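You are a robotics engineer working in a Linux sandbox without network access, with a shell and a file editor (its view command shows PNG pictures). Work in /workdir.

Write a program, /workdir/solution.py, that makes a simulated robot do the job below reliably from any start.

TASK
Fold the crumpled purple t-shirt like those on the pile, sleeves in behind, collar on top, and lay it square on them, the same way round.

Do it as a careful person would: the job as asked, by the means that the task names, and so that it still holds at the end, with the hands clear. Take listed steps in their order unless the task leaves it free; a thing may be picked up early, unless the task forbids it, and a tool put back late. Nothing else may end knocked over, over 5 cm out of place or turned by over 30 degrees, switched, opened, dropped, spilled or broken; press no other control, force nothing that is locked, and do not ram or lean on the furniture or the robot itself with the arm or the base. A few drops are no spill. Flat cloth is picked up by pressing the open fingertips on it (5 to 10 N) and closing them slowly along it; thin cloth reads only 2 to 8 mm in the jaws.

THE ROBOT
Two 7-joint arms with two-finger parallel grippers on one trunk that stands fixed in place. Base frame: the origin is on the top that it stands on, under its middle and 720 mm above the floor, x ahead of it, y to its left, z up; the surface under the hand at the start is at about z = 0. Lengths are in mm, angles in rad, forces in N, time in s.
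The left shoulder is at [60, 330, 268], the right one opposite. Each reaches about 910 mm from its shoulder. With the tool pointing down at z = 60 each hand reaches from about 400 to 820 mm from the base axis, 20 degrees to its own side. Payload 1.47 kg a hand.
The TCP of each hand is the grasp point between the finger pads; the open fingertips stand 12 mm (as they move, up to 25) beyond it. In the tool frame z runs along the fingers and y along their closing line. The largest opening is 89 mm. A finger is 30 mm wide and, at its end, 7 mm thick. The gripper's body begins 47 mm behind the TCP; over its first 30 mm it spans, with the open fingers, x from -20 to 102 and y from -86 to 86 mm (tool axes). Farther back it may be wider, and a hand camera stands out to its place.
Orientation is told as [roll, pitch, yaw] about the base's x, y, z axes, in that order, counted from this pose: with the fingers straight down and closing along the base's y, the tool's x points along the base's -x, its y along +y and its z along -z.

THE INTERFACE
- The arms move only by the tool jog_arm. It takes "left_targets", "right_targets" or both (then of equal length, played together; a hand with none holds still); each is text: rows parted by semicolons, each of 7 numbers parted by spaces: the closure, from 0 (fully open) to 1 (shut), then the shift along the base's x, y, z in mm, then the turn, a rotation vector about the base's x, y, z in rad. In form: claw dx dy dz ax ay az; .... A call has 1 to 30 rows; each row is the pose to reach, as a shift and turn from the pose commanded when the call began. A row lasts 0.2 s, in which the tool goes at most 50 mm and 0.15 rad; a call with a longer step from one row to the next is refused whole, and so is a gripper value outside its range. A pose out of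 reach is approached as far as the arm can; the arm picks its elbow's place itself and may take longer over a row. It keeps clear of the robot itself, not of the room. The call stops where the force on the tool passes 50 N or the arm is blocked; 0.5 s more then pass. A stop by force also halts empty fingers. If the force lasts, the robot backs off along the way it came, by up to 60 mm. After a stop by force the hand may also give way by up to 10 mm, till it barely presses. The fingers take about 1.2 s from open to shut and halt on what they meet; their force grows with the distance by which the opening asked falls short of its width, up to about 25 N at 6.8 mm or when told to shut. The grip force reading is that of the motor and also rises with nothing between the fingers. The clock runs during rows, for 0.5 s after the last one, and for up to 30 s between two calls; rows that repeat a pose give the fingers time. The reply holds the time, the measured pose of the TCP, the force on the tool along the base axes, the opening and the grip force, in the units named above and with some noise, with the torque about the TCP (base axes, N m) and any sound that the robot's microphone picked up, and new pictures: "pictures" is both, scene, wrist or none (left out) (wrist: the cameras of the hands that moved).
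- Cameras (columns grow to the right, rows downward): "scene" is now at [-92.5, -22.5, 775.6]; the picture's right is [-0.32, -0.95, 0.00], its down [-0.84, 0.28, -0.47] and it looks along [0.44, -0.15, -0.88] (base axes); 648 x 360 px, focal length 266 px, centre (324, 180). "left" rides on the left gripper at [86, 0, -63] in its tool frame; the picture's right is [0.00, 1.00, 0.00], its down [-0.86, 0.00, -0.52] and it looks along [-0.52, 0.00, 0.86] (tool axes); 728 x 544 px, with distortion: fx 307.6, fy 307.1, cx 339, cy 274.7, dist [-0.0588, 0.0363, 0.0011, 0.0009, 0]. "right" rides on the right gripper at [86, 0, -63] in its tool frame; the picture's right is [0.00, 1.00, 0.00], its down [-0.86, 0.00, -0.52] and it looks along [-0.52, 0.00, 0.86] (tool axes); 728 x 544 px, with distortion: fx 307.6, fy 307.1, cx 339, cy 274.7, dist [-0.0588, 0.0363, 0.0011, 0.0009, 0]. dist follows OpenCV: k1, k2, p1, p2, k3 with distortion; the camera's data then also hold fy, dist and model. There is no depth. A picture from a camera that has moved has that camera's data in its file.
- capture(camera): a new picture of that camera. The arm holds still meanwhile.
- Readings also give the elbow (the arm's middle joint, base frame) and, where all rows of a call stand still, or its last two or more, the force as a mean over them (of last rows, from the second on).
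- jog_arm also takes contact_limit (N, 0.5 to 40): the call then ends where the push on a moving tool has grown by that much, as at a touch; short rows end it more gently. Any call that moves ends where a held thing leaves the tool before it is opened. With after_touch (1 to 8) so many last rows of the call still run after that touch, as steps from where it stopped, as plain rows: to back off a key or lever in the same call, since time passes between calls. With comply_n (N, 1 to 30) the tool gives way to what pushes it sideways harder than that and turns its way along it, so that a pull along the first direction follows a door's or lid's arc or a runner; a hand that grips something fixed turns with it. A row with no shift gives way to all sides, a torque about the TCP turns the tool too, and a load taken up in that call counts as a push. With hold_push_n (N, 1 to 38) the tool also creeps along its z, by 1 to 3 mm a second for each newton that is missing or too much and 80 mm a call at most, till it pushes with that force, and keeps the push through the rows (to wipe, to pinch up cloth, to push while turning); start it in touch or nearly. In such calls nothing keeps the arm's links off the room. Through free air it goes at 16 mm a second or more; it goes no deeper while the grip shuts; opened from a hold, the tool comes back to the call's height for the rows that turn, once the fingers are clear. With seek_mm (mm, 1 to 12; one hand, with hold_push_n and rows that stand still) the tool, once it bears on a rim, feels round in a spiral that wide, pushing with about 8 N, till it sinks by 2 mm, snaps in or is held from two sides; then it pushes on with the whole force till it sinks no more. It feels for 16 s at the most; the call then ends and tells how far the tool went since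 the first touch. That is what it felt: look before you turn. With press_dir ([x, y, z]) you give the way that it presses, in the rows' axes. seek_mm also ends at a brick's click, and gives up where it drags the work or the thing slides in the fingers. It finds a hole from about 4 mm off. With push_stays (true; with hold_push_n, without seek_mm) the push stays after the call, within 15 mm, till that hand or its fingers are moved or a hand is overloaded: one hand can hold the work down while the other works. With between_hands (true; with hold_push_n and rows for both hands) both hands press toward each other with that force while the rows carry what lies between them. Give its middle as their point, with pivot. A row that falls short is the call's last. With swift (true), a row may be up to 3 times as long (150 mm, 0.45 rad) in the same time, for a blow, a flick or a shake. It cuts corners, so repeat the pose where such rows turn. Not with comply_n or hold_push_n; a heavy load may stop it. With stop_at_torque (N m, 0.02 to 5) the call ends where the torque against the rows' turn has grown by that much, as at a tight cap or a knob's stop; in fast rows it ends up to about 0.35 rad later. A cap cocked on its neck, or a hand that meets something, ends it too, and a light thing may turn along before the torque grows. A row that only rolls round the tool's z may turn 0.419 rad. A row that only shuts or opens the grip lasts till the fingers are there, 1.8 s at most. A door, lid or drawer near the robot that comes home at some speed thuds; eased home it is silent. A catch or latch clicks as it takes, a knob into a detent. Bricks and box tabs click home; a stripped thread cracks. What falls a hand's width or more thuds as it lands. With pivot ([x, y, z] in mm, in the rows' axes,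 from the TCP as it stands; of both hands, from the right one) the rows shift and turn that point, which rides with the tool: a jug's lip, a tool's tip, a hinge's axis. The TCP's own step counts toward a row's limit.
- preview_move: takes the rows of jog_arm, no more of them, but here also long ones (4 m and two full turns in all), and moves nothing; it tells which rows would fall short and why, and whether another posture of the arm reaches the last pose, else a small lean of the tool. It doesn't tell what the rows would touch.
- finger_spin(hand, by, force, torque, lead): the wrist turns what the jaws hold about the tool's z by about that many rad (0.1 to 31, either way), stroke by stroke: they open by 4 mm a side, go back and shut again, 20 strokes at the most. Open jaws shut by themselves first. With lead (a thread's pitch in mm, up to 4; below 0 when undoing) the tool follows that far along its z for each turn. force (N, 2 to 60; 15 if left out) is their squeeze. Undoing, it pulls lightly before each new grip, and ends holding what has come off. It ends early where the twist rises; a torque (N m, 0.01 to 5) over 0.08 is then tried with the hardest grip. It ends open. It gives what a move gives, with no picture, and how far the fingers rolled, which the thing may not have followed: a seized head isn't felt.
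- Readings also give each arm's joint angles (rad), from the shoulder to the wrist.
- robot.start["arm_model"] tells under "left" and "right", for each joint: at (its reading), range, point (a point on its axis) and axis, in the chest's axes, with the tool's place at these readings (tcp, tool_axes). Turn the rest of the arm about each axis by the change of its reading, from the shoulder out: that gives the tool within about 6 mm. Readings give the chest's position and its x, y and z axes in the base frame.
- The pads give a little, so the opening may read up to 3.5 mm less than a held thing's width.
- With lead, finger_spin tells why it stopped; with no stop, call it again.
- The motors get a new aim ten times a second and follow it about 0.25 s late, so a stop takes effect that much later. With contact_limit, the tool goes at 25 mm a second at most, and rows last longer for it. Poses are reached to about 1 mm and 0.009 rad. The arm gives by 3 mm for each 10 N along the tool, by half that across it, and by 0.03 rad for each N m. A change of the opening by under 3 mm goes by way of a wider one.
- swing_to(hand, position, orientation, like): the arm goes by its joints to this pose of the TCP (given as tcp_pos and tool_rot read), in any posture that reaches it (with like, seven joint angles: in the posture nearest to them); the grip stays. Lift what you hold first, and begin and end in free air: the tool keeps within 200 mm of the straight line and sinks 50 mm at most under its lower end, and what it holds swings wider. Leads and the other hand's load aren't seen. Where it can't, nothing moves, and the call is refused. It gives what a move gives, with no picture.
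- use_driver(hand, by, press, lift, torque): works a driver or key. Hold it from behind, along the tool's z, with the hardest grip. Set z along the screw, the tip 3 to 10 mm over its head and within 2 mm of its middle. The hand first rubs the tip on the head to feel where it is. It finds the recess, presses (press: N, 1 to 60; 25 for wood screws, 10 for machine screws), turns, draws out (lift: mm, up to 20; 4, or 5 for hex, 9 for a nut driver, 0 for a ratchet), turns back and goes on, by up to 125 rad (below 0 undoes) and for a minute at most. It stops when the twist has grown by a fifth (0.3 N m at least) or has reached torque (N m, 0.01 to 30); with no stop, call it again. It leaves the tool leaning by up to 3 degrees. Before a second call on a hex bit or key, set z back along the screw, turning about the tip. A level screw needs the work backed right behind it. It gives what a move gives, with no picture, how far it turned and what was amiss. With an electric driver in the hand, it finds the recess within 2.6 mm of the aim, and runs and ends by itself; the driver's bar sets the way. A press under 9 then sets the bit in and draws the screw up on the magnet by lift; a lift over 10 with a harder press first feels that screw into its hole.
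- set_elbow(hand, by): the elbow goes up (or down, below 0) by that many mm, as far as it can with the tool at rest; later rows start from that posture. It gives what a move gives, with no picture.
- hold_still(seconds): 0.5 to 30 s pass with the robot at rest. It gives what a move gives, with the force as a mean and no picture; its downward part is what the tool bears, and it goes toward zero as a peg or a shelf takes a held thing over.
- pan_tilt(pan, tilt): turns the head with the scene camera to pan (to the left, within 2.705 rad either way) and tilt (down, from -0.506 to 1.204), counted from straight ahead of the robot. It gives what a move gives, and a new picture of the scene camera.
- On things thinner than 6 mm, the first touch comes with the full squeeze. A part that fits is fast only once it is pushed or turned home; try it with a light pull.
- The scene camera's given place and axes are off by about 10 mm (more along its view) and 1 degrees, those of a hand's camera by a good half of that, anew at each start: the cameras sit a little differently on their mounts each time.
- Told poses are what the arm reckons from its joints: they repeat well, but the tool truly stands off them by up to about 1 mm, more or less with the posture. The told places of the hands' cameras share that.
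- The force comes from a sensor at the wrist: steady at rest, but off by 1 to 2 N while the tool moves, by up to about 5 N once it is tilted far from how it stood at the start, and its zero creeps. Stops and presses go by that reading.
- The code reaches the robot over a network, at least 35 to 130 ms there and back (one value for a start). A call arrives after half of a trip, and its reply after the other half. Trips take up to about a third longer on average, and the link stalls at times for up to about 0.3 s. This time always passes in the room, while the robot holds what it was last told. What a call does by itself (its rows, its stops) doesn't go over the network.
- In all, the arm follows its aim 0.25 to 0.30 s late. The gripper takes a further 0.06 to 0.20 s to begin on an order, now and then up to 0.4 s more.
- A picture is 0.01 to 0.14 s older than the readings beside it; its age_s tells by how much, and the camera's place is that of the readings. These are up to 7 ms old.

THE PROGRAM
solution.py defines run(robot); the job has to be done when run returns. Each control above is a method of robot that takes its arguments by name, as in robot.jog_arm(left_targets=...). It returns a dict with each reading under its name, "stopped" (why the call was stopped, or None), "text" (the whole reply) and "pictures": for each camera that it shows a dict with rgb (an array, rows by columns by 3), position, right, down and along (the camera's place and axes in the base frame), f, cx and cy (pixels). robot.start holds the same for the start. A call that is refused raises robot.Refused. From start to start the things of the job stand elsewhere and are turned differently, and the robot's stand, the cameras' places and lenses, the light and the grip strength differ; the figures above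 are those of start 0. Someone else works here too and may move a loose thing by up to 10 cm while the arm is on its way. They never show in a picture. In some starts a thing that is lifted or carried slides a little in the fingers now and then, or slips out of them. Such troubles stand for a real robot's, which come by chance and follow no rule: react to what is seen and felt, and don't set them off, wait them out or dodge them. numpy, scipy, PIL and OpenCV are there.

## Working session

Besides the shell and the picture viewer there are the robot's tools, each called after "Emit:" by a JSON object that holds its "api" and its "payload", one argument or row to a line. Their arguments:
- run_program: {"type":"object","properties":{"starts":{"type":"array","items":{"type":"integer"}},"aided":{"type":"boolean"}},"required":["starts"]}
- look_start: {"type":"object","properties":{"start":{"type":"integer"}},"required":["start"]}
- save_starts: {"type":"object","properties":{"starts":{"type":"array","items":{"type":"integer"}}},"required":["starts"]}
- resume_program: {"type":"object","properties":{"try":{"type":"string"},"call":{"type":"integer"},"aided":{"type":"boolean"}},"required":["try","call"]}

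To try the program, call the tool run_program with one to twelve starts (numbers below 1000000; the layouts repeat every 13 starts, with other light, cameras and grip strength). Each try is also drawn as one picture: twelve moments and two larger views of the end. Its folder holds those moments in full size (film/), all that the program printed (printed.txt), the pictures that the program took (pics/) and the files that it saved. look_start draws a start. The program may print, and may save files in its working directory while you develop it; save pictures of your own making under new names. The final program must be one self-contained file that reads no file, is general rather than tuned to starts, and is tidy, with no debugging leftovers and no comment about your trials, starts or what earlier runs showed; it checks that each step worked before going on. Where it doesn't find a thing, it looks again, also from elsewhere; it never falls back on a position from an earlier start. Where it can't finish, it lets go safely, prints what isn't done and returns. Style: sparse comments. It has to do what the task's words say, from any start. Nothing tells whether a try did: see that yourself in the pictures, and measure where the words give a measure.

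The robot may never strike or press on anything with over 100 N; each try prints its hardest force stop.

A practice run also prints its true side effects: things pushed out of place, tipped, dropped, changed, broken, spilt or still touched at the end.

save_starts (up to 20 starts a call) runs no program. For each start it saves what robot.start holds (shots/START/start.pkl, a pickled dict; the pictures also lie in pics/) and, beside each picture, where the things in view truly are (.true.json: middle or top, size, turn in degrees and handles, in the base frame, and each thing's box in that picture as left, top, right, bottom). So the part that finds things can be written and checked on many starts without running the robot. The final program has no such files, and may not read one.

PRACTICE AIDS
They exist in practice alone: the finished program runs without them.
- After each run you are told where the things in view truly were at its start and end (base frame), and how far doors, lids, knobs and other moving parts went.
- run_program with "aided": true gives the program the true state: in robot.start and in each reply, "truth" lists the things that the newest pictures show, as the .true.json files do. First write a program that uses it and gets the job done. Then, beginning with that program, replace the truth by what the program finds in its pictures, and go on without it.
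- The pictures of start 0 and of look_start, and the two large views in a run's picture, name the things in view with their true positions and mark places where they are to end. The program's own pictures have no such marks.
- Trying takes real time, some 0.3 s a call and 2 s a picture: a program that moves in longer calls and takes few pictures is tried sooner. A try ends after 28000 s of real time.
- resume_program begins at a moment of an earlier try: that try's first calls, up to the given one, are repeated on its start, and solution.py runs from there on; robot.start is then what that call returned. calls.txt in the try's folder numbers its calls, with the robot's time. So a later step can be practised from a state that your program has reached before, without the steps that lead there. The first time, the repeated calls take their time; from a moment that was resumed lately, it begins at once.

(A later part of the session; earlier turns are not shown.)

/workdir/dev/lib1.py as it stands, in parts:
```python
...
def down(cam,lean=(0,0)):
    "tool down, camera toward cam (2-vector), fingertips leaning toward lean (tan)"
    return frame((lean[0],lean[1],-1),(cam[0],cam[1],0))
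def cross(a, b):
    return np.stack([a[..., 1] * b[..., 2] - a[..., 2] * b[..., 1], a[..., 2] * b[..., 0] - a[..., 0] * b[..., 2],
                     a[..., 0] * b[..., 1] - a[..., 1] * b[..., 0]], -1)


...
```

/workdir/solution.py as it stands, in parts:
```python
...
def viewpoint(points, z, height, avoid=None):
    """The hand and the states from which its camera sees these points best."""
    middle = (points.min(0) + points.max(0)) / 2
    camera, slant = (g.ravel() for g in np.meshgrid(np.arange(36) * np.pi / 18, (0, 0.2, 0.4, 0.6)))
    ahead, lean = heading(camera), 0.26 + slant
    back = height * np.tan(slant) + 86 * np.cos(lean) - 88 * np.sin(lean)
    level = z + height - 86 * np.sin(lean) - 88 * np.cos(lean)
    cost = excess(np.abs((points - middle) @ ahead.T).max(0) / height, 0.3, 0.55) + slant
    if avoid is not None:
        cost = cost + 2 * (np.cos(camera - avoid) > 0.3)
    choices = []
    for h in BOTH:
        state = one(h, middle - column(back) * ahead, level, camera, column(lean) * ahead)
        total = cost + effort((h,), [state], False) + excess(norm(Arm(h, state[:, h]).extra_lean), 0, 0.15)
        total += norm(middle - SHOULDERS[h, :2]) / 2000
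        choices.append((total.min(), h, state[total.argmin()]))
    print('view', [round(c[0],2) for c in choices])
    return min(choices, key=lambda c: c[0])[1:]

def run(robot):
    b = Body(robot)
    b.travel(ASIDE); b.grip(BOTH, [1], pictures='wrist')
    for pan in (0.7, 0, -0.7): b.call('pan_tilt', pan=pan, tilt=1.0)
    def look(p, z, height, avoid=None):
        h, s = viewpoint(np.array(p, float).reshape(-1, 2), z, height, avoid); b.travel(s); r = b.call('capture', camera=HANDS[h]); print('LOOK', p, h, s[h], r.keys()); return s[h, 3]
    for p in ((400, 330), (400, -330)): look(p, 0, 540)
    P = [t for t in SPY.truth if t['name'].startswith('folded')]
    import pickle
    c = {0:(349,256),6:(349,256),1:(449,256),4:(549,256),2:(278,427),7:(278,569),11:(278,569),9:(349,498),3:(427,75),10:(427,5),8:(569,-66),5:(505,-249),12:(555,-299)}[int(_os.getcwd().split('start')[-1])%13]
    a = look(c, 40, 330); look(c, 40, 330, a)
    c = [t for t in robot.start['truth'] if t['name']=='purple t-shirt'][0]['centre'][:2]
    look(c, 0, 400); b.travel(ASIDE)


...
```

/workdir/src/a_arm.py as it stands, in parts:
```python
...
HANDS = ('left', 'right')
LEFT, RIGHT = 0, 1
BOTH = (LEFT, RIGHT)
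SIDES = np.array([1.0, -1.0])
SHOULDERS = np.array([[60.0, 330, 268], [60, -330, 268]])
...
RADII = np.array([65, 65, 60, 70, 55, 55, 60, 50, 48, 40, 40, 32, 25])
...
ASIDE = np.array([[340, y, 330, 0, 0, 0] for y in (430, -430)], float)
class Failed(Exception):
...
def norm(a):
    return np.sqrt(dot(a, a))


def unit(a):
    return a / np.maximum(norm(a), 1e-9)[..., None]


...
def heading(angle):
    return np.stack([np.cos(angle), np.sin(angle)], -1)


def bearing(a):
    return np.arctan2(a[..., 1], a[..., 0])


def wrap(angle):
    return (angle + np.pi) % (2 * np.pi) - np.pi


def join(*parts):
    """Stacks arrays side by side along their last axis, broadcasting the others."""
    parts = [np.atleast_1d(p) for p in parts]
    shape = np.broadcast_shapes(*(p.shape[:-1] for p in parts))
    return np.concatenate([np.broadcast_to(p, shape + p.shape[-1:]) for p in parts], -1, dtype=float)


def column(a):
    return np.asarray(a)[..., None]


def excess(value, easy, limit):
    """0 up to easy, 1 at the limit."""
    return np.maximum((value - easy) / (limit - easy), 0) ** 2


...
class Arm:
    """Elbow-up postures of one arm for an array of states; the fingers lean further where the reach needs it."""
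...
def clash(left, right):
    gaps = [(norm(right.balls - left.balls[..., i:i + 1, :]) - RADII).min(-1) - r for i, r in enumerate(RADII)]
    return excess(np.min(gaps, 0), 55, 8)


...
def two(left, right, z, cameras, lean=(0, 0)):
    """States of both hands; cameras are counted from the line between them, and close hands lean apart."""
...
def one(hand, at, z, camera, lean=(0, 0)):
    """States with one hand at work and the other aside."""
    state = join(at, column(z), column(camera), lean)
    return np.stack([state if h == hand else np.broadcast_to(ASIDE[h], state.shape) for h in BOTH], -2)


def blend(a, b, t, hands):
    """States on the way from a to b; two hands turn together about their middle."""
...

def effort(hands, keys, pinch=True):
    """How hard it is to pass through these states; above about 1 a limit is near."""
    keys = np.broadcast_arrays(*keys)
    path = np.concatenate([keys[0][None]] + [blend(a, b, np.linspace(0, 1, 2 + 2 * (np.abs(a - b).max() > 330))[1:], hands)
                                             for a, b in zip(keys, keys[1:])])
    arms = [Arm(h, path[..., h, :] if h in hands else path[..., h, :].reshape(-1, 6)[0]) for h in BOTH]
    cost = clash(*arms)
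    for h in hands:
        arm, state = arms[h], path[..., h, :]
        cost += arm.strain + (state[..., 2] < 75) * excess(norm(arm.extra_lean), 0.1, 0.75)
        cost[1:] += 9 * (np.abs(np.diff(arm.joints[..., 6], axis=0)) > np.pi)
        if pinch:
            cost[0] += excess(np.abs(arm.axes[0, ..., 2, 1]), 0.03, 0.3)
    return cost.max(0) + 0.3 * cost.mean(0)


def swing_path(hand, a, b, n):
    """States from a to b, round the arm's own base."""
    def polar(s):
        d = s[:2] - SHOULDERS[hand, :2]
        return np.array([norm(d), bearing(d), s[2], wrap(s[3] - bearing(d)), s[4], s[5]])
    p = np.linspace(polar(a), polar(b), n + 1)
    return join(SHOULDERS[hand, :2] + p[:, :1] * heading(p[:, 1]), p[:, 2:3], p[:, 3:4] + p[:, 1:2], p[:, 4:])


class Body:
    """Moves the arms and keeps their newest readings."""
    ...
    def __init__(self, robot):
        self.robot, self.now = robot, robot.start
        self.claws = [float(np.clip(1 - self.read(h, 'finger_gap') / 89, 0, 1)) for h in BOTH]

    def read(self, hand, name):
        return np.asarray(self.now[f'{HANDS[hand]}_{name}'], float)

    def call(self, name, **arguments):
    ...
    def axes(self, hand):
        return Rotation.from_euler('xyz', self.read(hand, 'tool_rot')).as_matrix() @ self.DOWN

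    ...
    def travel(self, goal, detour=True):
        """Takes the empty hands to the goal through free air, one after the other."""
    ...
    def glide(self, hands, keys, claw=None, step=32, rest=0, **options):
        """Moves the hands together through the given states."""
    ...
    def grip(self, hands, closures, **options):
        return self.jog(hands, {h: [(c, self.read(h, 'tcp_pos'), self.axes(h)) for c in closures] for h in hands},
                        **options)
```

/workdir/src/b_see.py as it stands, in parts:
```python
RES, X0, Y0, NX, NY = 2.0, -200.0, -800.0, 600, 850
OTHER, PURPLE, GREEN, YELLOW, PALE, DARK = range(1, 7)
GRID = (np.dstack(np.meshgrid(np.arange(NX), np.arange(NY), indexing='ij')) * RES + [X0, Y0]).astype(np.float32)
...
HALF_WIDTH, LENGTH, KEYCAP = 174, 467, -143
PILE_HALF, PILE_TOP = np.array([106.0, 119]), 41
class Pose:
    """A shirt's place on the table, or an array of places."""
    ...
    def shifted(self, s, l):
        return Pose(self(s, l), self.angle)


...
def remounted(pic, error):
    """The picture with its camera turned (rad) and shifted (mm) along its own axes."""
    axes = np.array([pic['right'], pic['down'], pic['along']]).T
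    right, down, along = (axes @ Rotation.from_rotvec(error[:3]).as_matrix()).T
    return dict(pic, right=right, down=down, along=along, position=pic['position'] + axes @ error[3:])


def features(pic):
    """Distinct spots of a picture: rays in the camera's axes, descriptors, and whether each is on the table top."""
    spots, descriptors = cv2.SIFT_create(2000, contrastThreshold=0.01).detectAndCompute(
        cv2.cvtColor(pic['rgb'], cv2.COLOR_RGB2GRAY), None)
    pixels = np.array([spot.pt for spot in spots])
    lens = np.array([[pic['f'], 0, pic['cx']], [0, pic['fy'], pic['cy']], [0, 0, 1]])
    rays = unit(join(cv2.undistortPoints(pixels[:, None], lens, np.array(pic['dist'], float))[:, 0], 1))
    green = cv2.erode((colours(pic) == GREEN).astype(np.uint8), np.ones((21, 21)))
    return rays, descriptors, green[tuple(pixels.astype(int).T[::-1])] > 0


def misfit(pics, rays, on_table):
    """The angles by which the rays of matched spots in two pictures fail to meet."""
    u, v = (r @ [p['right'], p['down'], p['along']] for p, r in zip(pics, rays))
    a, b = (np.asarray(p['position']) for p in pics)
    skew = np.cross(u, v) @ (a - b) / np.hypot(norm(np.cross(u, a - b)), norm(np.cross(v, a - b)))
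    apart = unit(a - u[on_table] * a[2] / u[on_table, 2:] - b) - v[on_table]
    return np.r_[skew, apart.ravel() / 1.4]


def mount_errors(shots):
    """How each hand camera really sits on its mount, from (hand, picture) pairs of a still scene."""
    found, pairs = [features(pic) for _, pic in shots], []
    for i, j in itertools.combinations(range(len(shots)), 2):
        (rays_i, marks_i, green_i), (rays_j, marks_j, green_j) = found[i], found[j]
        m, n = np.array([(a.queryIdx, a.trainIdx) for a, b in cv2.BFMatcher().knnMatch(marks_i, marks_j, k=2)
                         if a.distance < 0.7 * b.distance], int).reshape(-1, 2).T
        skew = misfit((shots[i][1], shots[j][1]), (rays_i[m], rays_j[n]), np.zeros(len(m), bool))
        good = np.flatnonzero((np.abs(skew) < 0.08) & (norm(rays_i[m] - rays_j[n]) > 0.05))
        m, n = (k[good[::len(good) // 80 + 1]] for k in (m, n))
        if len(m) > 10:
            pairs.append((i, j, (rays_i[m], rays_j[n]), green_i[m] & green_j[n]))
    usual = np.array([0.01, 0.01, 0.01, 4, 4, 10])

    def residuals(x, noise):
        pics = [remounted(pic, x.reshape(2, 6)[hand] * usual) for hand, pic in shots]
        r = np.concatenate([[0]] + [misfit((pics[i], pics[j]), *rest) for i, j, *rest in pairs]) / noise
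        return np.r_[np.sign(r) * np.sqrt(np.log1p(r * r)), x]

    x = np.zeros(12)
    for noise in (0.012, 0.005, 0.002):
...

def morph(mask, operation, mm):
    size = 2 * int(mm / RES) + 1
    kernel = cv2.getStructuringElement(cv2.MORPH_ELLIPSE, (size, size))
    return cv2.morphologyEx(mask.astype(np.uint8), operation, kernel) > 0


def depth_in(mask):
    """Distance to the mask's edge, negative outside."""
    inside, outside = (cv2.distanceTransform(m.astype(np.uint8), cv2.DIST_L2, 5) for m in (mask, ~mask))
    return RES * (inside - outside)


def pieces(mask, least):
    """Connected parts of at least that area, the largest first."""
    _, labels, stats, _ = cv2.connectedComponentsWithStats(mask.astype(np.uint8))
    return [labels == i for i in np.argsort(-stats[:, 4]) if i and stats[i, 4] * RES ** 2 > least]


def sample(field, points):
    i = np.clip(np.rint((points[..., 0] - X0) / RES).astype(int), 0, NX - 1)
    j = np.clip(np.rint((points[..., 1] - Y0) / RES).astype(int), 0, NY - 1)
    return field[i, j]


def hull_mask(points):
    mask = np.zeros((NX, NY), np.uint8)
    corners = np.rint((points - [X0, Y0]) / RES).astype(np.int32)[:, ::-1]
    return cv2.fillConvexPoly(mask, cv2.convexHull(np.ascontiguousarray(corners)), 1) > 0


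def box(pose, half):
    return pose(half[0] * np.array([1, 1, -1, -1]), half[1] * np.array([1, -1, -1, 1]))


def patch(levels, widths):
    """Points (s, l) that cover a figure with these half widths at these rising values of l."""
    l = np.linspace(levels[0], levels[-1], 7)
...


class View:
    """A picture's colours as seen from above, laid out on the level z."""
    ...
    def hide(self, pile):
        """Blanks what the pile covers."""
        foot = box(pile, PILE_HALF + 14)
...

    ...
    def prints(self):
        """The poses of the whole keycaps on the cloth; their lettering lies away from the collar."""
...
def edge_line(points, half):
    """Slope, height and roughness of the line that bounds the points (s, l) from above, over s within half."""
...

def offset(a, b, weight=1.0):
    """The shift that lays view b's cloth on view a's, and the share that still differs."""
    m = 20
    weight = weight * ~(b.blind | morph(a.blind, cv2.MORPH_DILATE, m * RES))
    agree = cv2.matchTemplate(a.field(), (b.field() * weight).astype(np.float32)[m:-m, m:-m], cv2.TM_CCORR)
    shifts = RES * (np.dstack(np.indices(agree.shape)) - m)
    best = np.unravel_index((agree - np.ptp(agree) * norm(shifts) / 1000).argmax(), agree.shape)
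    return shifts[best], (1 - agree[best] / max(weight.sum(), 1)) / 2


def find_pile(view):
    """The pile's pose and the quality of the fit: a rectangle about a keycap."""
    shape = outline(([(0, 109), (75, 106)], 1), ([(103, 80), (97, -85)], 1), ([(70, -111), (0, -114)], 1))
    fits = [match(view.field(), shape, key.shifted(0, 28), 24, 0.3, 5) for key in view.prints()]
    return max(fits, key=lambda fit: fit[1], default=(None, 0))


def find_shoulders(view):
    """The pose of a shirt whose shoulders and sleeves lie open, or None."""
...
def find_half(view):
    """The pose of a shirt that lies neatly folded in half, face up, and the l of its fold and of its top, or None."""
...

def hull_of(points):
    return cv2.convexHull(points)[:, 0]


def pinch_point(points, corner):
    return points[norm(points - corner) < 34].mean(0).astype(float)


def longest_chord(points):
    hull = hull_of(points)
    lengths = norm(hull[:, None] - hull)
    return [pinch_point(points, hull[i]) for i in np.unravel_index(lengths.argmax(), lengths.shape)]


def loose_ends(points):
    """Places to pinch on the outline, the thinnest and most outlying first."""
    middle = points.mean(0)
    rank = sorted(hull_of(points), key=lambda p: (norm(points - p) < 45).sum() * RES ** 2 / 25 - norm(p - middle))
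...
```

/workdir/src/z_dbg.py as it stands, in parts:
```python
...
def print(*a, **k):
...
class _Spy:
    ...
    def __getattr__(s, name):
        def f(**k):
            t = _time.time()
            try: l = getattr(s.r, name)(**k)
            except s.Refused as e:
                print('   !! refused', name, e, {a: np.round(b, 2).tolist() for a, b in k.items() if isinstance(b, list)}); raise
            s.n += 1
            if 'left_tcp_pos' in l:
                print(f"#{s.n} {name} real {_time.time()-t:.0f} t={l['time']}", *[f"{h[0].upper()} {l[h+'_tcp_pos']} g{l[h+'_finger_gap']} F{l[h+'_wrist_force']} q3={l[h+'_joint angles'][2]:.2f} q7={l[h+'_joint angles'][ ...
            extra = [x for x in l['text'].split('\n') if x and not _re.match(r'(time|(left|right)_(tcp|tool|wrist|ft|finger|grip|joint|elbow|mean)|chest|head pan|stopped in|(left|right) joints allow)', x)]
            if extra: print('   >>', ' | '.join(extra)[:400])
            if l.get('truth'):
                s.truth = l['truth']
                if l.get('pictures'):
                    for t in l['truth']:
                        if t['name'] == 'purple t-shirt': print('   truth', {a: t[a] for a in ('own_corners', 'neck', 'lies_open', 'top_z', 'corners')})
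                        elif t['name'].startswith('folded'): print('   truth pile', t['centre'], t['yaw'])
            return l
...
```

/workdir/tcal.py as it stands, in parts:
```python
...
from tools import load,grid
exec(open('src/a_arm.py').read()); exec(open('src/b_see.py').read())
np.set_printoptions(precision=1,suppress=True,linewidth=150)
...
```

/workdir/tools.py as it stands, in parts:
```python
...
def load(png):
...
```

```bash
cd /workdir && python - <<'EOF'
s=open('src/b_see.py').read()
a=s.index("def features("); b=s.index("def morph(")
s=s[:a]+'''def features(pic):
    """Distinct spots of a picture: their rays in the camera's axes and their descriptors."""
    spots, descriptors = cv2.SIFT_create(2000, contrastThreshold=0.01).detectAndCompute(
        cv2.cvtColor(pic['rgb'], cv2.COLOR_RGB2GRAY), None)
    lens = np.array([[pic['f'], 0, pic['cx']], [0, pic['fy'], pic['cy']], [0, 0, 1]])
    flat = cv2.undistortPoints(np.array([[spot.pt] for spot in spots]), lens, np.array(pic['dist'], float))
    return unit(join(flat[:, 0], 1)), descriptors


def misfit(pics, rays):
    """The angles by which the rays of matched spots in two pictures fail to meet."""
    u, v = (r @ [p['right'], p['down'], p['along']] for p, r in zip(pics, rays))
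    base = np.subtract(pics[0]['position'], pics[1]['position'])
    return np.cross(u, v) @ base / (np.hypot(norm(np.cross(u, base)), norm(np.cross(v, base))) + 1e-6)


def mount_errors(shots):
    """How each hand camera really sits on its mount, from (hand, picture) pairs of a still scene."""
    found, pairs = [features(pic) for _, pic in shots], []
    for i, j in itertools.combinations(range(len(shots)), 2):
        matches = cv2.BFMatcher().knnMatch(found[i][1], found[j][1], k=2)
        m, n = np.array([(a.queryIdx, a.trainIdx) for a, b in matches if a.distance < 0.7 * b.distance],
                        int).reshape(-1, 2).T
        rays = np.array([found[i][0][m], found[j][0][n]])
        rays = rays[:, (np.abs(misfit((shots[i][1], shots[j][1]), rays)) < 0.08) & (norm(rays[0] - rays[1]) > 0.05)]
        if rays.shape[1] > 10:
            pairs.append((i, j, rays[:, ::rays.shape[1] // 80 + 1]))
    usual = np.array([0.01, 0.01, 0.01, 4, 4, 10])

    def residuals(x, noise):
        pics = [remounted(pic, x.reshape(2, 6)[hand] * usual) for hand, pic in shots]
        r = np.concatenate([[0]] + [misfit((pics[i], pics[j]), rays) for i, j, rays in pairs]) / noise
        return np.r_[np.sign(r) * np.sqrt(np.log1p(r * r)), x]

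    x = np.zeros(12)
    for noise in (0.012, 0.005, 0.002):
        x = least_squares(residuals, x, args=(noise,), max_nfev=15).x
    return x.reshape(2, 6) * usual


'''+s[b:]
a=s.index("def offset("); b=s.index("def find_pile(")
s=s[:a]+s[b:]
a=s.index("def hull_of(")
s=s[:a]+'''def pinch_point(points, corner):
    return points[norm(points - corner) < 34].mean(0).astype(float)


def loose_ends(points):
    """Places to pinch on the outline, the thinnest and most outlying first."""
    middle, ends = points.mean(0), []
    hull = cv2.convexHull(points)[:, 0]
    for p in sorted(hull, key=lambda p: (norm(points - p) < 45).sum() * RES ** 2 / 25 - norm(p - middle)):
        if all(norm(p - q) > 70 for q in ends):
            ends.append(p)
    return [pinch_point(points, p) for p in ends]
'''
open('src/b_see.py','w').write(s)

s=open('src/a_arm.py').read()
a=s.index("def effort("); b=s.index("def swing_path(")
s=s[:a]+'''def effort(hands, keys, relief=None, pinch=True):
    """How hard it is to pass through these states; above about 1 a limit is near."""
    keys = np.broadcast_arrays(*keys)
    path = [keys[0][None]]
    for a, b in zip(keys, keys[1:]):
        path.append(blend(a, b, np.linspace(0, 1, 4 if np.abs(a - b).max() > 330 else 2)[1:], hands))
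    path = np.concatenate(path)
    arms = [Arm(h, path[..., h, :] if h in hands else path[..., h, :].reshape(-1, 6)[0]) for h in BOTH]
    cost = clash(*arms)
    for h in hands:
        arm, state = arms[h], path[..., h, :]
        cost += arm.strain + (state[..., 2] < 75) * excess(norm(arm.extra_lean), 0.1, 0.75)
        cost[1:] += 9 * (np.abs(np.diff(arm.joints[..., 6], axis=0)) > np.pi)
        if relief:
            body = arm.balls[..., 9:12, :]
            cost += excess((body[..., 2] - RADII[9:12] - relief(body)).min(-1), 18, -2)
            cost += excess(state[..., 2] - relief(state), -10, -35)
        if pinch:
            cost[0] += excess(np.abs(arm.axes[0, ..., 2, 1]), 0.03, 0.3)
    return cost.max(0) + 0.3 * cost.mean(0)


'''+s[b:]
open('src/a_arm.py','w').write(s)
EOF
cat > src/c_plan.py <<'EOF'


SHOULDER_PINCH, SIDE_PINCH, HEM_TARGET = (138, -51), 103, -18
TRAIL = patch((-600, -420, -150, 0), (60, 120, 100, 30))
SPREAD = patch((-385, -250, -178, 0), (150, 174, 214, 285))
HALVED = patch((-255, -190, -120, 0), (178, 215, 268, 178))
TURNS = np.array(list(itertools.product((1, -1), (np.pi / 2, -np.pi / 2), (np.pi / 2, -np.pi / 2))))
GRIPS = np.array([(way, *cameras) for way in (1, -1) for cameras in ((0, np.pi), (0, 0), (np.pi, np.pi))])
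SIDE_GRIPS = np.array([(side, *grip) for side in (1, -1) for grip in GRIPS])


class Room:
    """Where cloth may lie: on the table, clear of the robot, the pile and whatever else is there."""

    def __init__(self, table, things, pile):
        stack = hull_mask(box(pile, PILE_HALF))
        self.inside, self.clear = depth_in(table), -depth_in(things | stack)
        self.heights = np.where(depth_in(stack) > -30, PILE_TOP, 0)

    def relief(self, points):
        return sample(self.heights, points)

    def cost(self, points):
        cost = excess(sample(self.inside, points), 15, -40) + excess(sample(self.clear, points), 50, 5)
        return cost.max(0) + cost.mean(0)

    def drop_risk(self, a, b):
        """Penalises carrying cloth beyond the table's edge, or past the robot's own pole."""
        way = np.linspace(*np.broadcast_arrays(a, b), 5)
        return (excess(sample(self.inside, way), 20, -120) + excess(norm(way), 200, 130)).max(0)


def awkward(a, b):
    """A rough measure of how hard it is to pinch these two points."""
    def cost(*points):
        reach = [norm(p - shoulder[:2]) for p, shoulder in zip(points, SHOULDERS)]
        return (sum(excess(r, 600, 790) + excess(r, 270, 180) for r in reach)
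                + excess(unit(points[LEFT] - points[RIGHT])[..., 1], 0.2, -0.6))
    return np.minimum(cost(a, b), cost(b, a))


def search(ground, strain, choices):
    """The least sum of ground(place) and strain(place, *choice), with its place and its choice."""
    rng = np.random.default_rng(0)
    x = rng.uniform([80, -700, -np.pi], [800, 700, np.pi], (12000, 3))
    x = np.repeat(x[np.argsort(ground(Pose(x[:, :2], x[:, 2])))[:400]], 3, 0)
    pick = rng.integers(len(choices), size=len(x))
    for scale in (45, 30, 20, 12, 6, 0):
        place = Pose(x[:, :2], x[:, 2])
        cost = ground(place) + strain(place, *choices[pick].T)
        best = np.repeat(np.argsort(cost)[:25], 14)
        fresh = np.arange(len(best)) % 14 > 0
        x = x[best] + column(fresh) * rng.normal(size=(len(best), 3)) * [scale, scale, scale / 250]
        pick = np.where(fresh & (rng.random(len(x)) < 0.2), rng.integers(len(choices), size=len(x)), pick[best])
    return cost.min(), Pose(x[0, :2], x[0, 2]), choices[pick[0]]


def viewpoint(points, z, height, avoid=None, hands=BOTH):
    """The hand and the states from which its camera sees these points best."""
    middle = (points.min(0) + points.max(0)) / 2
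    camera, slant = (g.ravel() for g in np.meshgrid(np.arange(36) * np.pi / 18, (0, 0.2, 0.4, 0.6)))
    ahead, lean = heading(camera), 0.26 + slant
    back = height * np.tan(slant) + 86 * np.cos(lean) - 88 * np.sin(lean)
    level = z + height - 86 * np.sin(lean) - 88 * np.cos(lean)
    cost = excess(np.abs((points - middle) @ ahead.T).max(0) / height, 0.3, 0.55) + slant
    if avoid is not None:
        cost = cost + 2 * (np.cos(camera - avoid) > -0.3)
    choices = []
    for h in hands:
        state = one(h, middle - column(back) * ahead, level, camera, column(lean) * ahead)
        total = cost + effort((h,), [state], pinch=False) + excess(norm(Arm(h, state[:, h]).extra_lean), 0, 0.15)
        total += norm(middle - SHOULDERS[h, :2]) / 2000
        choices.append((total.min(), h, state[total.argmin()]))
    return min(choices, key=lambda choice: choice[0])[1:]


def either(way, a, b, *rest):
    """States with the left hand at a and the right at b, or the other way round."""
    first = column(way) > 0
    return two(np.where(first, a, b), np.where(first, b, a), *rest)


def trail_keys(hand, end, z, middle, place, camera):
    """One hand lifts the shirt by an end until it hangs free, and lays it down in a line."""
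    def key(at, z):
        swung = wrap(bearing(at - SHOULDERS[hand, :2]) - bearing(end - SHOULDERS[hand, :2]))
        return one(hand, at, z, camera + swung)
    return [key(end, z), key((end + middle) / 2, max(z, 200)), key(middle, 600),
            key(place(0, -600), 600), key(place(0, -590), 555), key(place(0, 0), 18)]


def spread_keys(ends, middle, span, place, way, *cameras):
    """Both hands lift the shirt by two ends, and lay it down as a sheet."""
    centre, half = (ends[0] + ends[1]) / 2, (ends[0] - ends[1]) / 2
    across = np.where(place.s[..., 1] < 0, -span / 2, span / 2)
    lift = [either(way, at + k * half, at - k * half, z, cameras)
            for at, k, z in ((centre, 1, 0), ((centre + middle) / 2, 0.97, 200), (middle, 0.97, 460))]
    return lift + [two(place(across, l), place(-across, l), z, cameras)
                   for l, z in ((-385, 460), (-385, 380), (-335, 310), (0, 18))]


def half_keys(shirt, face, place, way, *cameras):
    """Both hands lift the shirt by its shoulders, lay its lower half face down and bring the collar back over it."""
    s, l = SHOULDER_PINCH

    def key(pose, way, l, z, lean=0.0):
        return either(way, pose(s, l), pose(-s, l), z, cameras, -lean * pose.l)
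    lay = ((-55, 475), (-55, 431), (-125, 381), (-208, 245), (-293, 165), (-130, 50, 0.25), (l, 14, 0.35))
    return ([key(shirt, way, *k) for k in ((l, 0), (-100, 180), (-230, 475))]
            + [key(place, way * face, *k) for k in lay])


def side_keys(shirt, fold, z, target, side, way, *cameras):
    """Both hands lift the halved shirt along one side's crease; laid down to and fro, both sides end underneath."""
    def key(pose, s, z):
        return either(way, pose(side * s, -48), pose(side * s, fold + 22), z, cameras)
    lay = ((80, 400), (80, 370), (-148, 156), (128, 16))
    return ([key(shirt, *k) for k in ((SIDE_PINCH, z), (90, z + 100), (0, PILE_TOP + 400))]
            + [key(target, s, PILE_TOP + height) for s, height in lay])


def push_keys(hand, pile, axis, distance):
    """The open fingers push the pile along one of its own axes."""
    way = column(np.sign(distance)) * (pile.s, pile.l)[axis]
    touch = pile.at - way * (PILE_HALF[axis] + 15)
    return [one(hand, touch + way * column(d), -6, bearing(-way)) for d in (-30, np.abs(distance))]


def push_cost(hand, pile, axis, distance):
    keys = push_keys(hand, pile, axis, distance)
    slant = sum(excess(np.abs(Arm(hand, key[..., hand, :]).axes[..., 2, 1]), 0.03, 0.14) for key in keys)
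    return np.where(np.abs(distance) < 1, 0, effort((hand,), keys, pinch=False) + slant + 0.1)


def plan_dock(pile, table, things):
    """The pushes (axis, distance) that bring the pile where both hands can fold onto it; none if they can already."""
    def folding(at):
        target = Pose(at[:, None], pile.angle).shifted(0, PILE_HALF[1])
        return effort(BOTH, side_keys(target, -240, 0, target, *SIDE_GRIPS.T)[3:], pinch=False).min(-1)

    best = (folding(pile.at[None])[0] - 1.0, [])
    if best[0] < 0:
        return []
    inside, clear = depth_in(table), -depth_in(things)
    steps = np.arange(-450, 451, 30.0)
    for order in ((0, 1), (1, 0)):
        shifts = np.array(list(itertools.product(steps, steps)))
        stops = [pile.shifted(*(shifts * k).T) for k in ((0, 0), np.eye(2)[order[0]], (1, 1))]
        s, l = patch(PILE_HALF[1] * np.array([-1, 1]), PILE_HALF[:1].repeat(2))
        swept = np.concatenate([Pose(a.at + t * (b.at - a.at), pile.angle)(s, l)
                                for a, b in zip(stops, stops[1:]) for t in (0.35, 0.7, 1)])
        cost = (excess(sample(inside, swept), 0, -20) + excess(sample(clear, swept), 35, 5)).max(0)
        cost += np.abs(shifts).sum(1) / 800
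        keep = np.argsort(cost)[:150]
        cost, shifts, stops = cost[keep], shifts[keep], [Pose(stop.at[keep], pile.angle) for stop in stops]
        for axis, *legs in zip(order, stops, stops[1:]):
            for start, sign in zip(legs, (1, -1)):
                cost += np.min([push_cost(h, start, axis, sign * shifts[:, axis]) for h in BOTH], 0)
        cost += folding(stops[-1].at)
        if cost.min() < best[0]:
            best = (cost.min(), [(axis, shifts[cost.argmin(), axis]) for axis in order if shifts[cost.argmin(), axis]])
    print('dock', best)
    return best[1]
EOF
cat > src/d_job.py <<'EOF'


ROUNDS, CLAW, HOVER = 24, 0.5, 170


def raised(state, mm):
    return state + [0, 0, mm, 0, 0, 0]


class Job:
    def __init__(self, robot):
        self.body = Body(robot)
        self.errors = np.zeros((2, 6))
        self.seen = np.zeros((NX, NY), bool)
        self.pile = self.home = self.expected = None
        self.pushes, self.laid_by, self.spreads = [], [], 0
        self.on_pile = self.muddled = False

    # Looking

    def picture(self, hand):
        pic = self.body.call('capture', camera=HANDS[hand])['pictures'][HANDS[hand]]
        return remounted(pic, self.errors[hand])

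    def look(self, points, z, height, avoid=None, hands=BOTH):
        """A picture of these points from above, and the bearing of its camera."""
        hand, state = viewpoint(points, z, height, avoid, hands)
        self.body.travel(state)
        return self.picture(hand), state[hand, 3]

    def map_table(self, pics):
        for pic in pics:
            view = View(pic, 0)
            self.seen |= morph(view.kind == GREEN, cv2.MORPH_OPEN, 6) | view.cloth
        top = pieces(morph(self.seen, cv2.MORPH_CLOSE, 25), 1e5)
        if not top:
            raise Failed('the table was not seen')
        self.table = hull_mask(GRID[top[0]])
        robot = np.any([norm(GRID - at) < 66 for at in (*SHOULDERS[:, :2], (0, 0))], 0)
        self.things = robot | (~top[0] & (depth_in(self.table) > 45))

    def scan(self):
        """Where the head camera sees purple cloth, the largest piece first."""
        self.body.travel(ASIDE)
        pics = [self.body.call('pan_tilt', pan=pan, tilt=1.0)['pictures']['scene'] for pan in (-0.6, 0.6)]
        self.map_table(pics)
        cloth = np.any([View(pic, 25).cloth for pic in pics], 0)
        return [GRID[part] for part in pieces(cloth & self.table, 4000)]

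    def survey(self):
        """Calibrates the hand cameras, and finds the table, the pile and the shirt."""
        shots = [(h, self.body.robot.start['pictures'][HANDS[h]]) for h in BOTH]
        parts = self.scan()
        self.body.grip(BOTH, [CLAW])
        shots += [(h, self.picture(h)) for h in BOTH]
        middle = np.mean([part.mean(0) for part in parts[:2]] or [(400, 0)], 0)
        for h in BOTH:
            toward, avoid = middle - SHOULDERS[h, :2], None
            target = SHOULDERS[h, :2] + unit(toward) * np.clip(norm(toward), 380, 540)
            for height in (500, 400):
                pic, avoid = self.look(target + np.outer([1, -1], unit(toward) * 250), 0, height, avoid, (h,))
                shots.append((h, pic))
        self.errors = mount_errors(shots)
        pics = [remounted(pic, self.errors[h]) for h, pic in shots]
        self.map_table(pics)
        pile, quality = max((find_pile(View(pic, 35)) for pic in pics), key=lambda fit: fit[1])
        self.locate_pile(([box(pile, PILE_HALF)] if quality > 0.5 else []) + parts)
        self.expected = self.off_pile(parts)

    def off_pile(self, parts):
        rests = [part[(np.abs(self.pile.local(part)) > PILE_HALF + 45).any(1)] for part in parts]
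        return max(rests, key=len) if any(len(rest) > 500 for rest in rests) else None

    def locate_pile(self, places):
        for points in places:
            avoid = None
            for _ in range(3):
                pic, avoid = self.look(points, PILE_TOP, 330, avoid)
                pose, quality = find_pile(View(pic, 35))
                if quality > 0.5 and norm(pose.at - points.mean(0)) < 50:
                    self.pile = pose
                    return
                if quality > 0.4:
                    points, avoid = box(pose, PILE_HALF), None
        raise Failed('the pile was not found')

    def find_shirt(self):
        """A view that shows the whole shirt and no other cloth."""
        avoid = None
        for attempt in range(4):
            if self.expected is None:
                self.expected = self.off_pile(self.scan())
            if self.expected is None:
                break
            height = np.clip(0.75 * np.ptp(self.expected, axis=0).max(), 340, 460) + 30 * attempt
            pic, camera = self.look(self.expected, 0, height, avoid)
            top = View(pic, 35)
            if (top.kind == GREEN)[hull_mask(box(self.pile, PILE_HALF - 20))].mean() > 0.06:
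                self.locate_pile([box(self.pile, PILE_HALF)])
            view = View(pic, 6)
            unseen = view.blind
            parts = pieces(view.hide(self.pile).cloth & (depth_in(self.table) > -80), 6000)
            self.expected = GRID[parts[0]] if parts else None
            if parts:
                view.cloth = parts[0]
                if attempt >= 2 or (morph(view.cloth, cv2.MORPH_DILATE, 8) & unseen).sum() < 40:
                    return view
                avoid = camera if attempt else None
        self.on_pile = True
        raise Failed('the shirt was not found')

    # Handling

    def pinch(self, hands, state, view, claw=CLAW):
        above = raised(state, HOVER)
        if len(hands) == 2:
            above[:, :2] += np.outer(SIDES, unit(state[LEFT, :2] - state[RIGHT, :2])) * 35
        self.body.travel(above)
        bare = View(self.picture(hands[0]), view.z).kind == GREEN
        if (bare & (depth_in(view.cloth) > 16)).sum() * RES ** 2 > 2500:
            raise Failed('the shirt has moved')
        self.body.glide(hands, [raised(state, 85), raised(state, 35), raised(state, 5)], claw, step=45)
        self.body.grip(hands, [*np.linspace(claw, 1, 4)[1:], 1], hold_push_n=6)
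        if min(self.body.read(h, 'finger_gap') for h in hands) < 1.2:
            raise Failed('a pinch came up empty')

    def release(self, hands):
        self.body.grip(hands, [0.65])
        state = self.body.state()
        above = raised(state, 60)
        above[:, 2] = np.maximum(above[:, 2], HOVER)
        self.body.glide(hands, [raised(state, 50), above], step=45)

    def room(self, things=False):
        return Room(self.table, self.things | things, self.pile)

    def plan_trail(self, hand, end, z, middle, cameras):
        room = self.room()

        def ground(place):
            return (room.cost(place(*TRAIL)) + awkward(place(0, 0), place(0, -480)) + norm(place.at - end) / 3000
                    + room.drop_risk(middle, place(0, -600)))

        def strain(place, camera, penalty):
            return penalty + effort((hand,), trail_keys(hand, end, z, middle, place, camera), room.relief, z < 75)

        cost, place, (camera, _) = search(ground, strain, cameras)
        return cost, hand, trail_keys(hand, end, z, middle, place, camera), place

    def lay_trail(self, hand, keys, place):
        self.expected, self.laid_by, self.spreads = place(*TRAIL)[7:, 0], [], 0
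        self.body.glide((hand,), keys[:-2], step=40, rest=3)
        self.on_pile = False
        self.body.glide((hand,), keys[-2:])
        self.release((hand,))

    def trail(self, view, ends=None, z=0):
        """Lets the shirt hang out from one hand."""
        points, plans = GRID[view.cloth], []
        middle = points.mean(0).astype(float)
        ends = ends or sorted(loose_ends(points), key=self.was_held)
        for rank, end in enumerate(ends[:4]):
            turns = np.arange(8) * np.pi / 4
            cameras = np.stack([bearing(end - middle) + turns, 0.4 * np.abs(np.cos(turns))], 1)
            for h in BOTH:
                if norm(end - SHOULDERS[h, :2]) < 830:
                    cost, *plan = self.plan_trail(h, end, z, middle, cameras)
                    plans.append((cost + 0.5 * rank, *plan))
            if plans and min(plan[0] for plan in plans) < 1.5 + 0.5 * rank:
                break
        if not plans:
            raise Failed('the shirt is out of reach')
        _, hand, keys, place = min(plans, key=lambda plan: plan[0])
        self.pinch((hand,), keys[0], view)
        self.lay_trail(hand, keys[1:], place)
        return True

    def was_held(self, end):
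        return any(norm(end - other) < 60 for other in self.laid_by)

    def pull(self):
        along = unit(self.body.read(LEFT, 'tcp_pos') - self.body.read(RIGHT, 'tcp_pos'))
        return (self.body.read(RIGHT, 'wrist_force') - self.body.read(LEFT, 'wrist_force')) @ along / 2

    def spread(self, view):
        """Lifts the shirt by two far ends, draws it taut and lays it down."""
        points, room = GRID[view.cloth], self.room()
        middle = points.mean(0).astype(float)
        chords = [ends for ends in itertools.combinations(loose_ends(points), 2)
                  if norm(ends[0] - ends[1]) > 350 and not all(map(self.was_held, ends))]
        if self.spreads >= 3:
            return False
        for ends in sorted(chords, key=lambda e: 30 * awkward(*e) - norm(e[0] - e[1]))[:2]:
            span = 0.97 * norm(ends[0] - ends[1])
            widest = max(span, min(span + 130, 545))

            def ground(place):
                shoulders = sum(awkward(place(221 * k, -132), place(5 * k, -304)) for k in (1, -1))
                return (room.cost(place(*SPREAD)) + awkward(place(270, 0), place(-270, 0)) + shoulders / 2
                        + norm(place(0, -200) - middle) / 3000 + room.drop_risk(middle, place(0, -385)))

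            def strain(place, *choice):
                return effort(BOTH, spread_keys(ends, middle, widest, place, *choice), room.relief)

            cost, place, choice = search(ground, strain, TURNS)
            if cost < 4:
                break
        else:
            return False
        keys = spread_keys(ends, middle, span, place, *choice)
        self.pinch(BOTH, keys[0], view)
        self.expected, self.spreads = place(*SPREAD)[:, 0], self.spreads + 1
        self.body.glide(BOTH, keys[1:4], step=38, rest=4)
        slack = self.pull()
        while span < widest - 5 and self.pull() < slack + 0.7:
            span = min(span + 20, widest)
            keys = spread_keys(ends, middle, span, place, *choice)
            self.body.glide(BOTH, keys[3:4], rest=2)
        self.body.glide(BOTH, keys[4:])
        self.release(BOTH)
        self.laid_by, self.muddled = keys[-1][:, :2], False
        return True

    def dock(self, things=False):
        """The pushes that bring the pile within reach, where it then stands, and what it sweeps on its way."""
        pushes, stop, swept = plan_dock(self.pile, self.table, self.things | things), self.pile, False
        for axis, distance in pushes:
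            start, stop = stop, stop.shifted(*np.eye(2)[axis] * distance)
            swept = swept | hull_mask(np.vstack([box(start, PILE_HALF + 10), box(stop, PILE_HALF + 10)]))
        return pushes, stop, swept

    def fold_half(self, view):
        shirt = None if self.muddled else find_shoulders(view)
        if shirt is None:
            return False
        yellow = (view.kind == YELLOW) & (norm(GRID - shirt(0, KEYCAP)) < 60)
        face = 1 if yellow.sum() * RES ** 2 > 500 else -1
        _, pile, swept = self.dock()
        room, target, middle = self.room(swept), pile.shifted(0, PILE_HALF[1]), shirt(0, -230)
        onto = effort(BOTH, side_keys(target, -240, 0, target, *SIDE_GRIPS.T)[3:], pinch=False)
        side_grips = SIDE_GRIPS[np.argsort(onto)[:3]]
        choices = np.array([(*a, *b) for a in GRIPS for b in side_grips])

        def ground(place):
            return (room.cost(place(*HALVED)) + awkward(place(138, -170), place(-138, -170))
                    + norm(place(0, -120) - middle) / 3000 + room.drop_risk(middle, place(0, -55)))

        def strain(place, *choice):
            return (effort(BOTH, half_keys(shirt, face, place, *choice[:3]), room.relief)
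                    + effort(BOTH, side_keys(place, -240, 0, target, *choice[3:])[:4]))

        cost, place, choice = search(ground, strain, choices)
        if cost > 5:
            return False
        keys = half_keys(shirt, face, place, *choice[:3])
        self.pinch(BOTH, keys[0], view)
        self.expected, self.laid_by, self.spreads = place(*HALVED)[:, 0], [], 0
        self.body.glide(BOTH, keys[1:4], step=36, rest=3)
        pics = self.body.glide(BOTH, keys[4:7], step=30, pictures='wrist')['pictures']
        views = [View(remounted(pics[HANDS[h]], self.errors[h]), 3).hide(self.pile) for h in BOTH]
        near = hull_mask(box(place, (200, 130)))
        hems = [edge_line(place.local(GRID[v.cloth & near]), 130) for v in views]
        hems = [(slope, hem) for slope, hem, rough in hems if rough < 12 and abs(hem - HEM_TARGET) < 80]
        print('hems', hems)
        if hems:
            slope, hem = np.mean(hems, 0)
            place = Pose(place(0, hem - HEM_TARGET), place.angle + np.clip(slope, -0.1, 0.1))
        self.body.glide(BOTH, half_keys(shirt, face, place, *choice[:3])[7:], step=30)
        self.release(BOTH)
        self.muddled = True
        return True

    def push(self, axis, distance):
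        hand = min(BOTH, key=lambda h: push_cost(h, self.pile, axis, distance))
        start, stop = push_keys(hand, self.pile, axis, distance)
        self.body.travel(raised(start, HOVER))
        self.body.grip((hand,), [0])
        self.body.glide((hand,), [raised(start, 60), start], step=45)
        self.body.glide((hand,), [stop], step=16)
        back = stop + 20 * join(heading(stop[:, 3]), [0, 0, 0, 0])
        self.body.glide((hand,), [back, raised(back, HOVER)], step=45)
        self.pile = self.pile.shifted(*np.eye(2)[axis] * distance)
        self.locate_pile([box(self.pile, PILE_HALF)])

    def fold_sides(self, view):
        found = find_half(view)
        if found is None:
            return False
        self.muddled = False
        self.locate_pile([box(self.pile, PILE_HALF)])
        for axis, distance in self.dock(view.cloth)[0]:
            self.home = self.home or self.pile
            self.pushes.append(axis)
            self.push(axis, distance)
        return self.stack(view, *found, 0)

    def stack(self, view, shirt, fold, top, z):
        room, target = self.room(), self.pile.shifted(0, -(fold + top) / 2)
        costs = effort(BOTH, side_keys(shirt, fold, z, target, *SIDE_GRIPS.T), room.relief)
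        print('side', costs)
        if costs.min() > 5:
            self.muddled = True
            return False
        keys = side_keys(shirt, fold, z, target, *SIDE_GRIPS[costs.argmin()])
        self.pinch(BOTH, keys[0], view, 0.4)
        self.body.glide(BOTH, keys[1:4], step=34, rest=3)
        self.on_pile, self.expected, self.length = True, None, (fold, top)
        self.body.glide(BOTH, keys[4:], step=28)
        self.release(BOTH)
        return True

    def inspect(self):
        """Whether the shirt lies square on the pile; if not, it is laid again or taken off."""
        view = View(self.look(box(self.pile, PILE_HALF), PILE_TOP, 330)[0], 50)
        view.cloth = max(pieces(view.cloth, 6000), key=lambda part: sample(part, box(self.pile, PILE_HALF / 2)).sum())
        local = self.pile.local(GRID[view.cloth])
        print('inspect', local.min(0), local.max(0), [(self.pile.local(k.at), wrap(k.angle - self.pile.angle)) for k in view.prints()])
        return True

    def return_pile(self):
        for axis in self.pushes[::-1] * 2:
            distance = self.pile.local(self.home.at)[axis]
            if abs(distance) > 22:
                self.push(axis, distance - 6 * np.sign(distance))
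        if self.home and norm(self.pile.at - self.home.at) > 45:
            raise Failed('the pile is not back in its place')
        self.pushes, self.home = [], None

    def recover(self):
        """Lays down whatever still hangs from a hand, and lifts the hands clear."""
        body, state = self.body, self.body.state()
        holding = [h for h in BOTH if body.claws[h] > 0.9 and body.read(h, 'finger_gap') > 1.5 and state[h, 2] > 100]
        if holding:
            hand = max(holding, key=lambda h: body.read(h, 'finger_gap'))
            try:
                if body.claws[1 - hand] > 0.9:
                    self.release((1 - hand,))
                body.travel(np.where(column(np.equal(BOTH, hand)), body.state(), ASIDE), detour=False)
                at, z, camera = state[hand, :2], *state[hand, 2:4]
                _, _, keys, place = self.plan_trail(hand, at, z, at, np.array([[camera, 0]]))
                return self.lay_trail(hand, keys[2:], place)
            except Failed as trouble:
                print(trouble)
        state = body.state()
        busy = tuple(h for h in BOTH if body.claws[h] > 0.9 or state[h, 2] < 120)
        if busy:
            self.release(busy)

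    def work(self):
        self.survey()
        for _ in range(ROUNDS):
            try:
                if self.on_pile:
                    if self.inspect():
                        return self.return_pile()
                else:
                    view = self.find_shirt()
                    self.fold_sides(view) or self.fold_half(view) or self.spread(view) or self.trail(view)
            except Failed as trouble:
                print(trouble)
                self.recover()
        raise Failed('the shirt is not folded')


def run(robot):
    job = Job(robot)
    try:
        job.work()
    except Failed as trouble:
        print(f'Not done: {trouble}')
    job.body.travel(ASIDE)
EOF
echo 'cat src/a_arm.py src/b_see.py src/c_plan.py src/d_job.py ${1-src/z_dbg.py} > solution.py; python -m pyflakes solution.py 2>/dev/null; python -c "import ast;ast.parse(open(\"solution.py\").read())"' > build.sh; sh build.sh; wc solution.py; python - <<'EOF'
import pickle
s=pickle.load(open('/workdir/shots/0/start.pkl','rb')); print(s.keys())
EOF
grep -rh 'mean' runs/013_start12/printed.txt runs/013_start12/calls.txt | head -3
```

```text
 1122  6487 52658 solution.py
dict_keys(['stopped', 'text', 'time', 'left_tcp_pos', 'left_tool_rot', 'left_wrist_force', 'left_ft_torque', 'left_finger_gap', 'left_grip_force', 'left_joint angles', 'left_elbow', 'right_tcp_pos', 'right_tool_rot', 'right_wrist_force', 'right_ft_torque', 'right_finger_gap', 'right_grip_force', 'right_joint angles', 'right_elbow', 'chest position', 'chest axes', 'head pan, tilt', 'pictures', 'arm_model'])
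```

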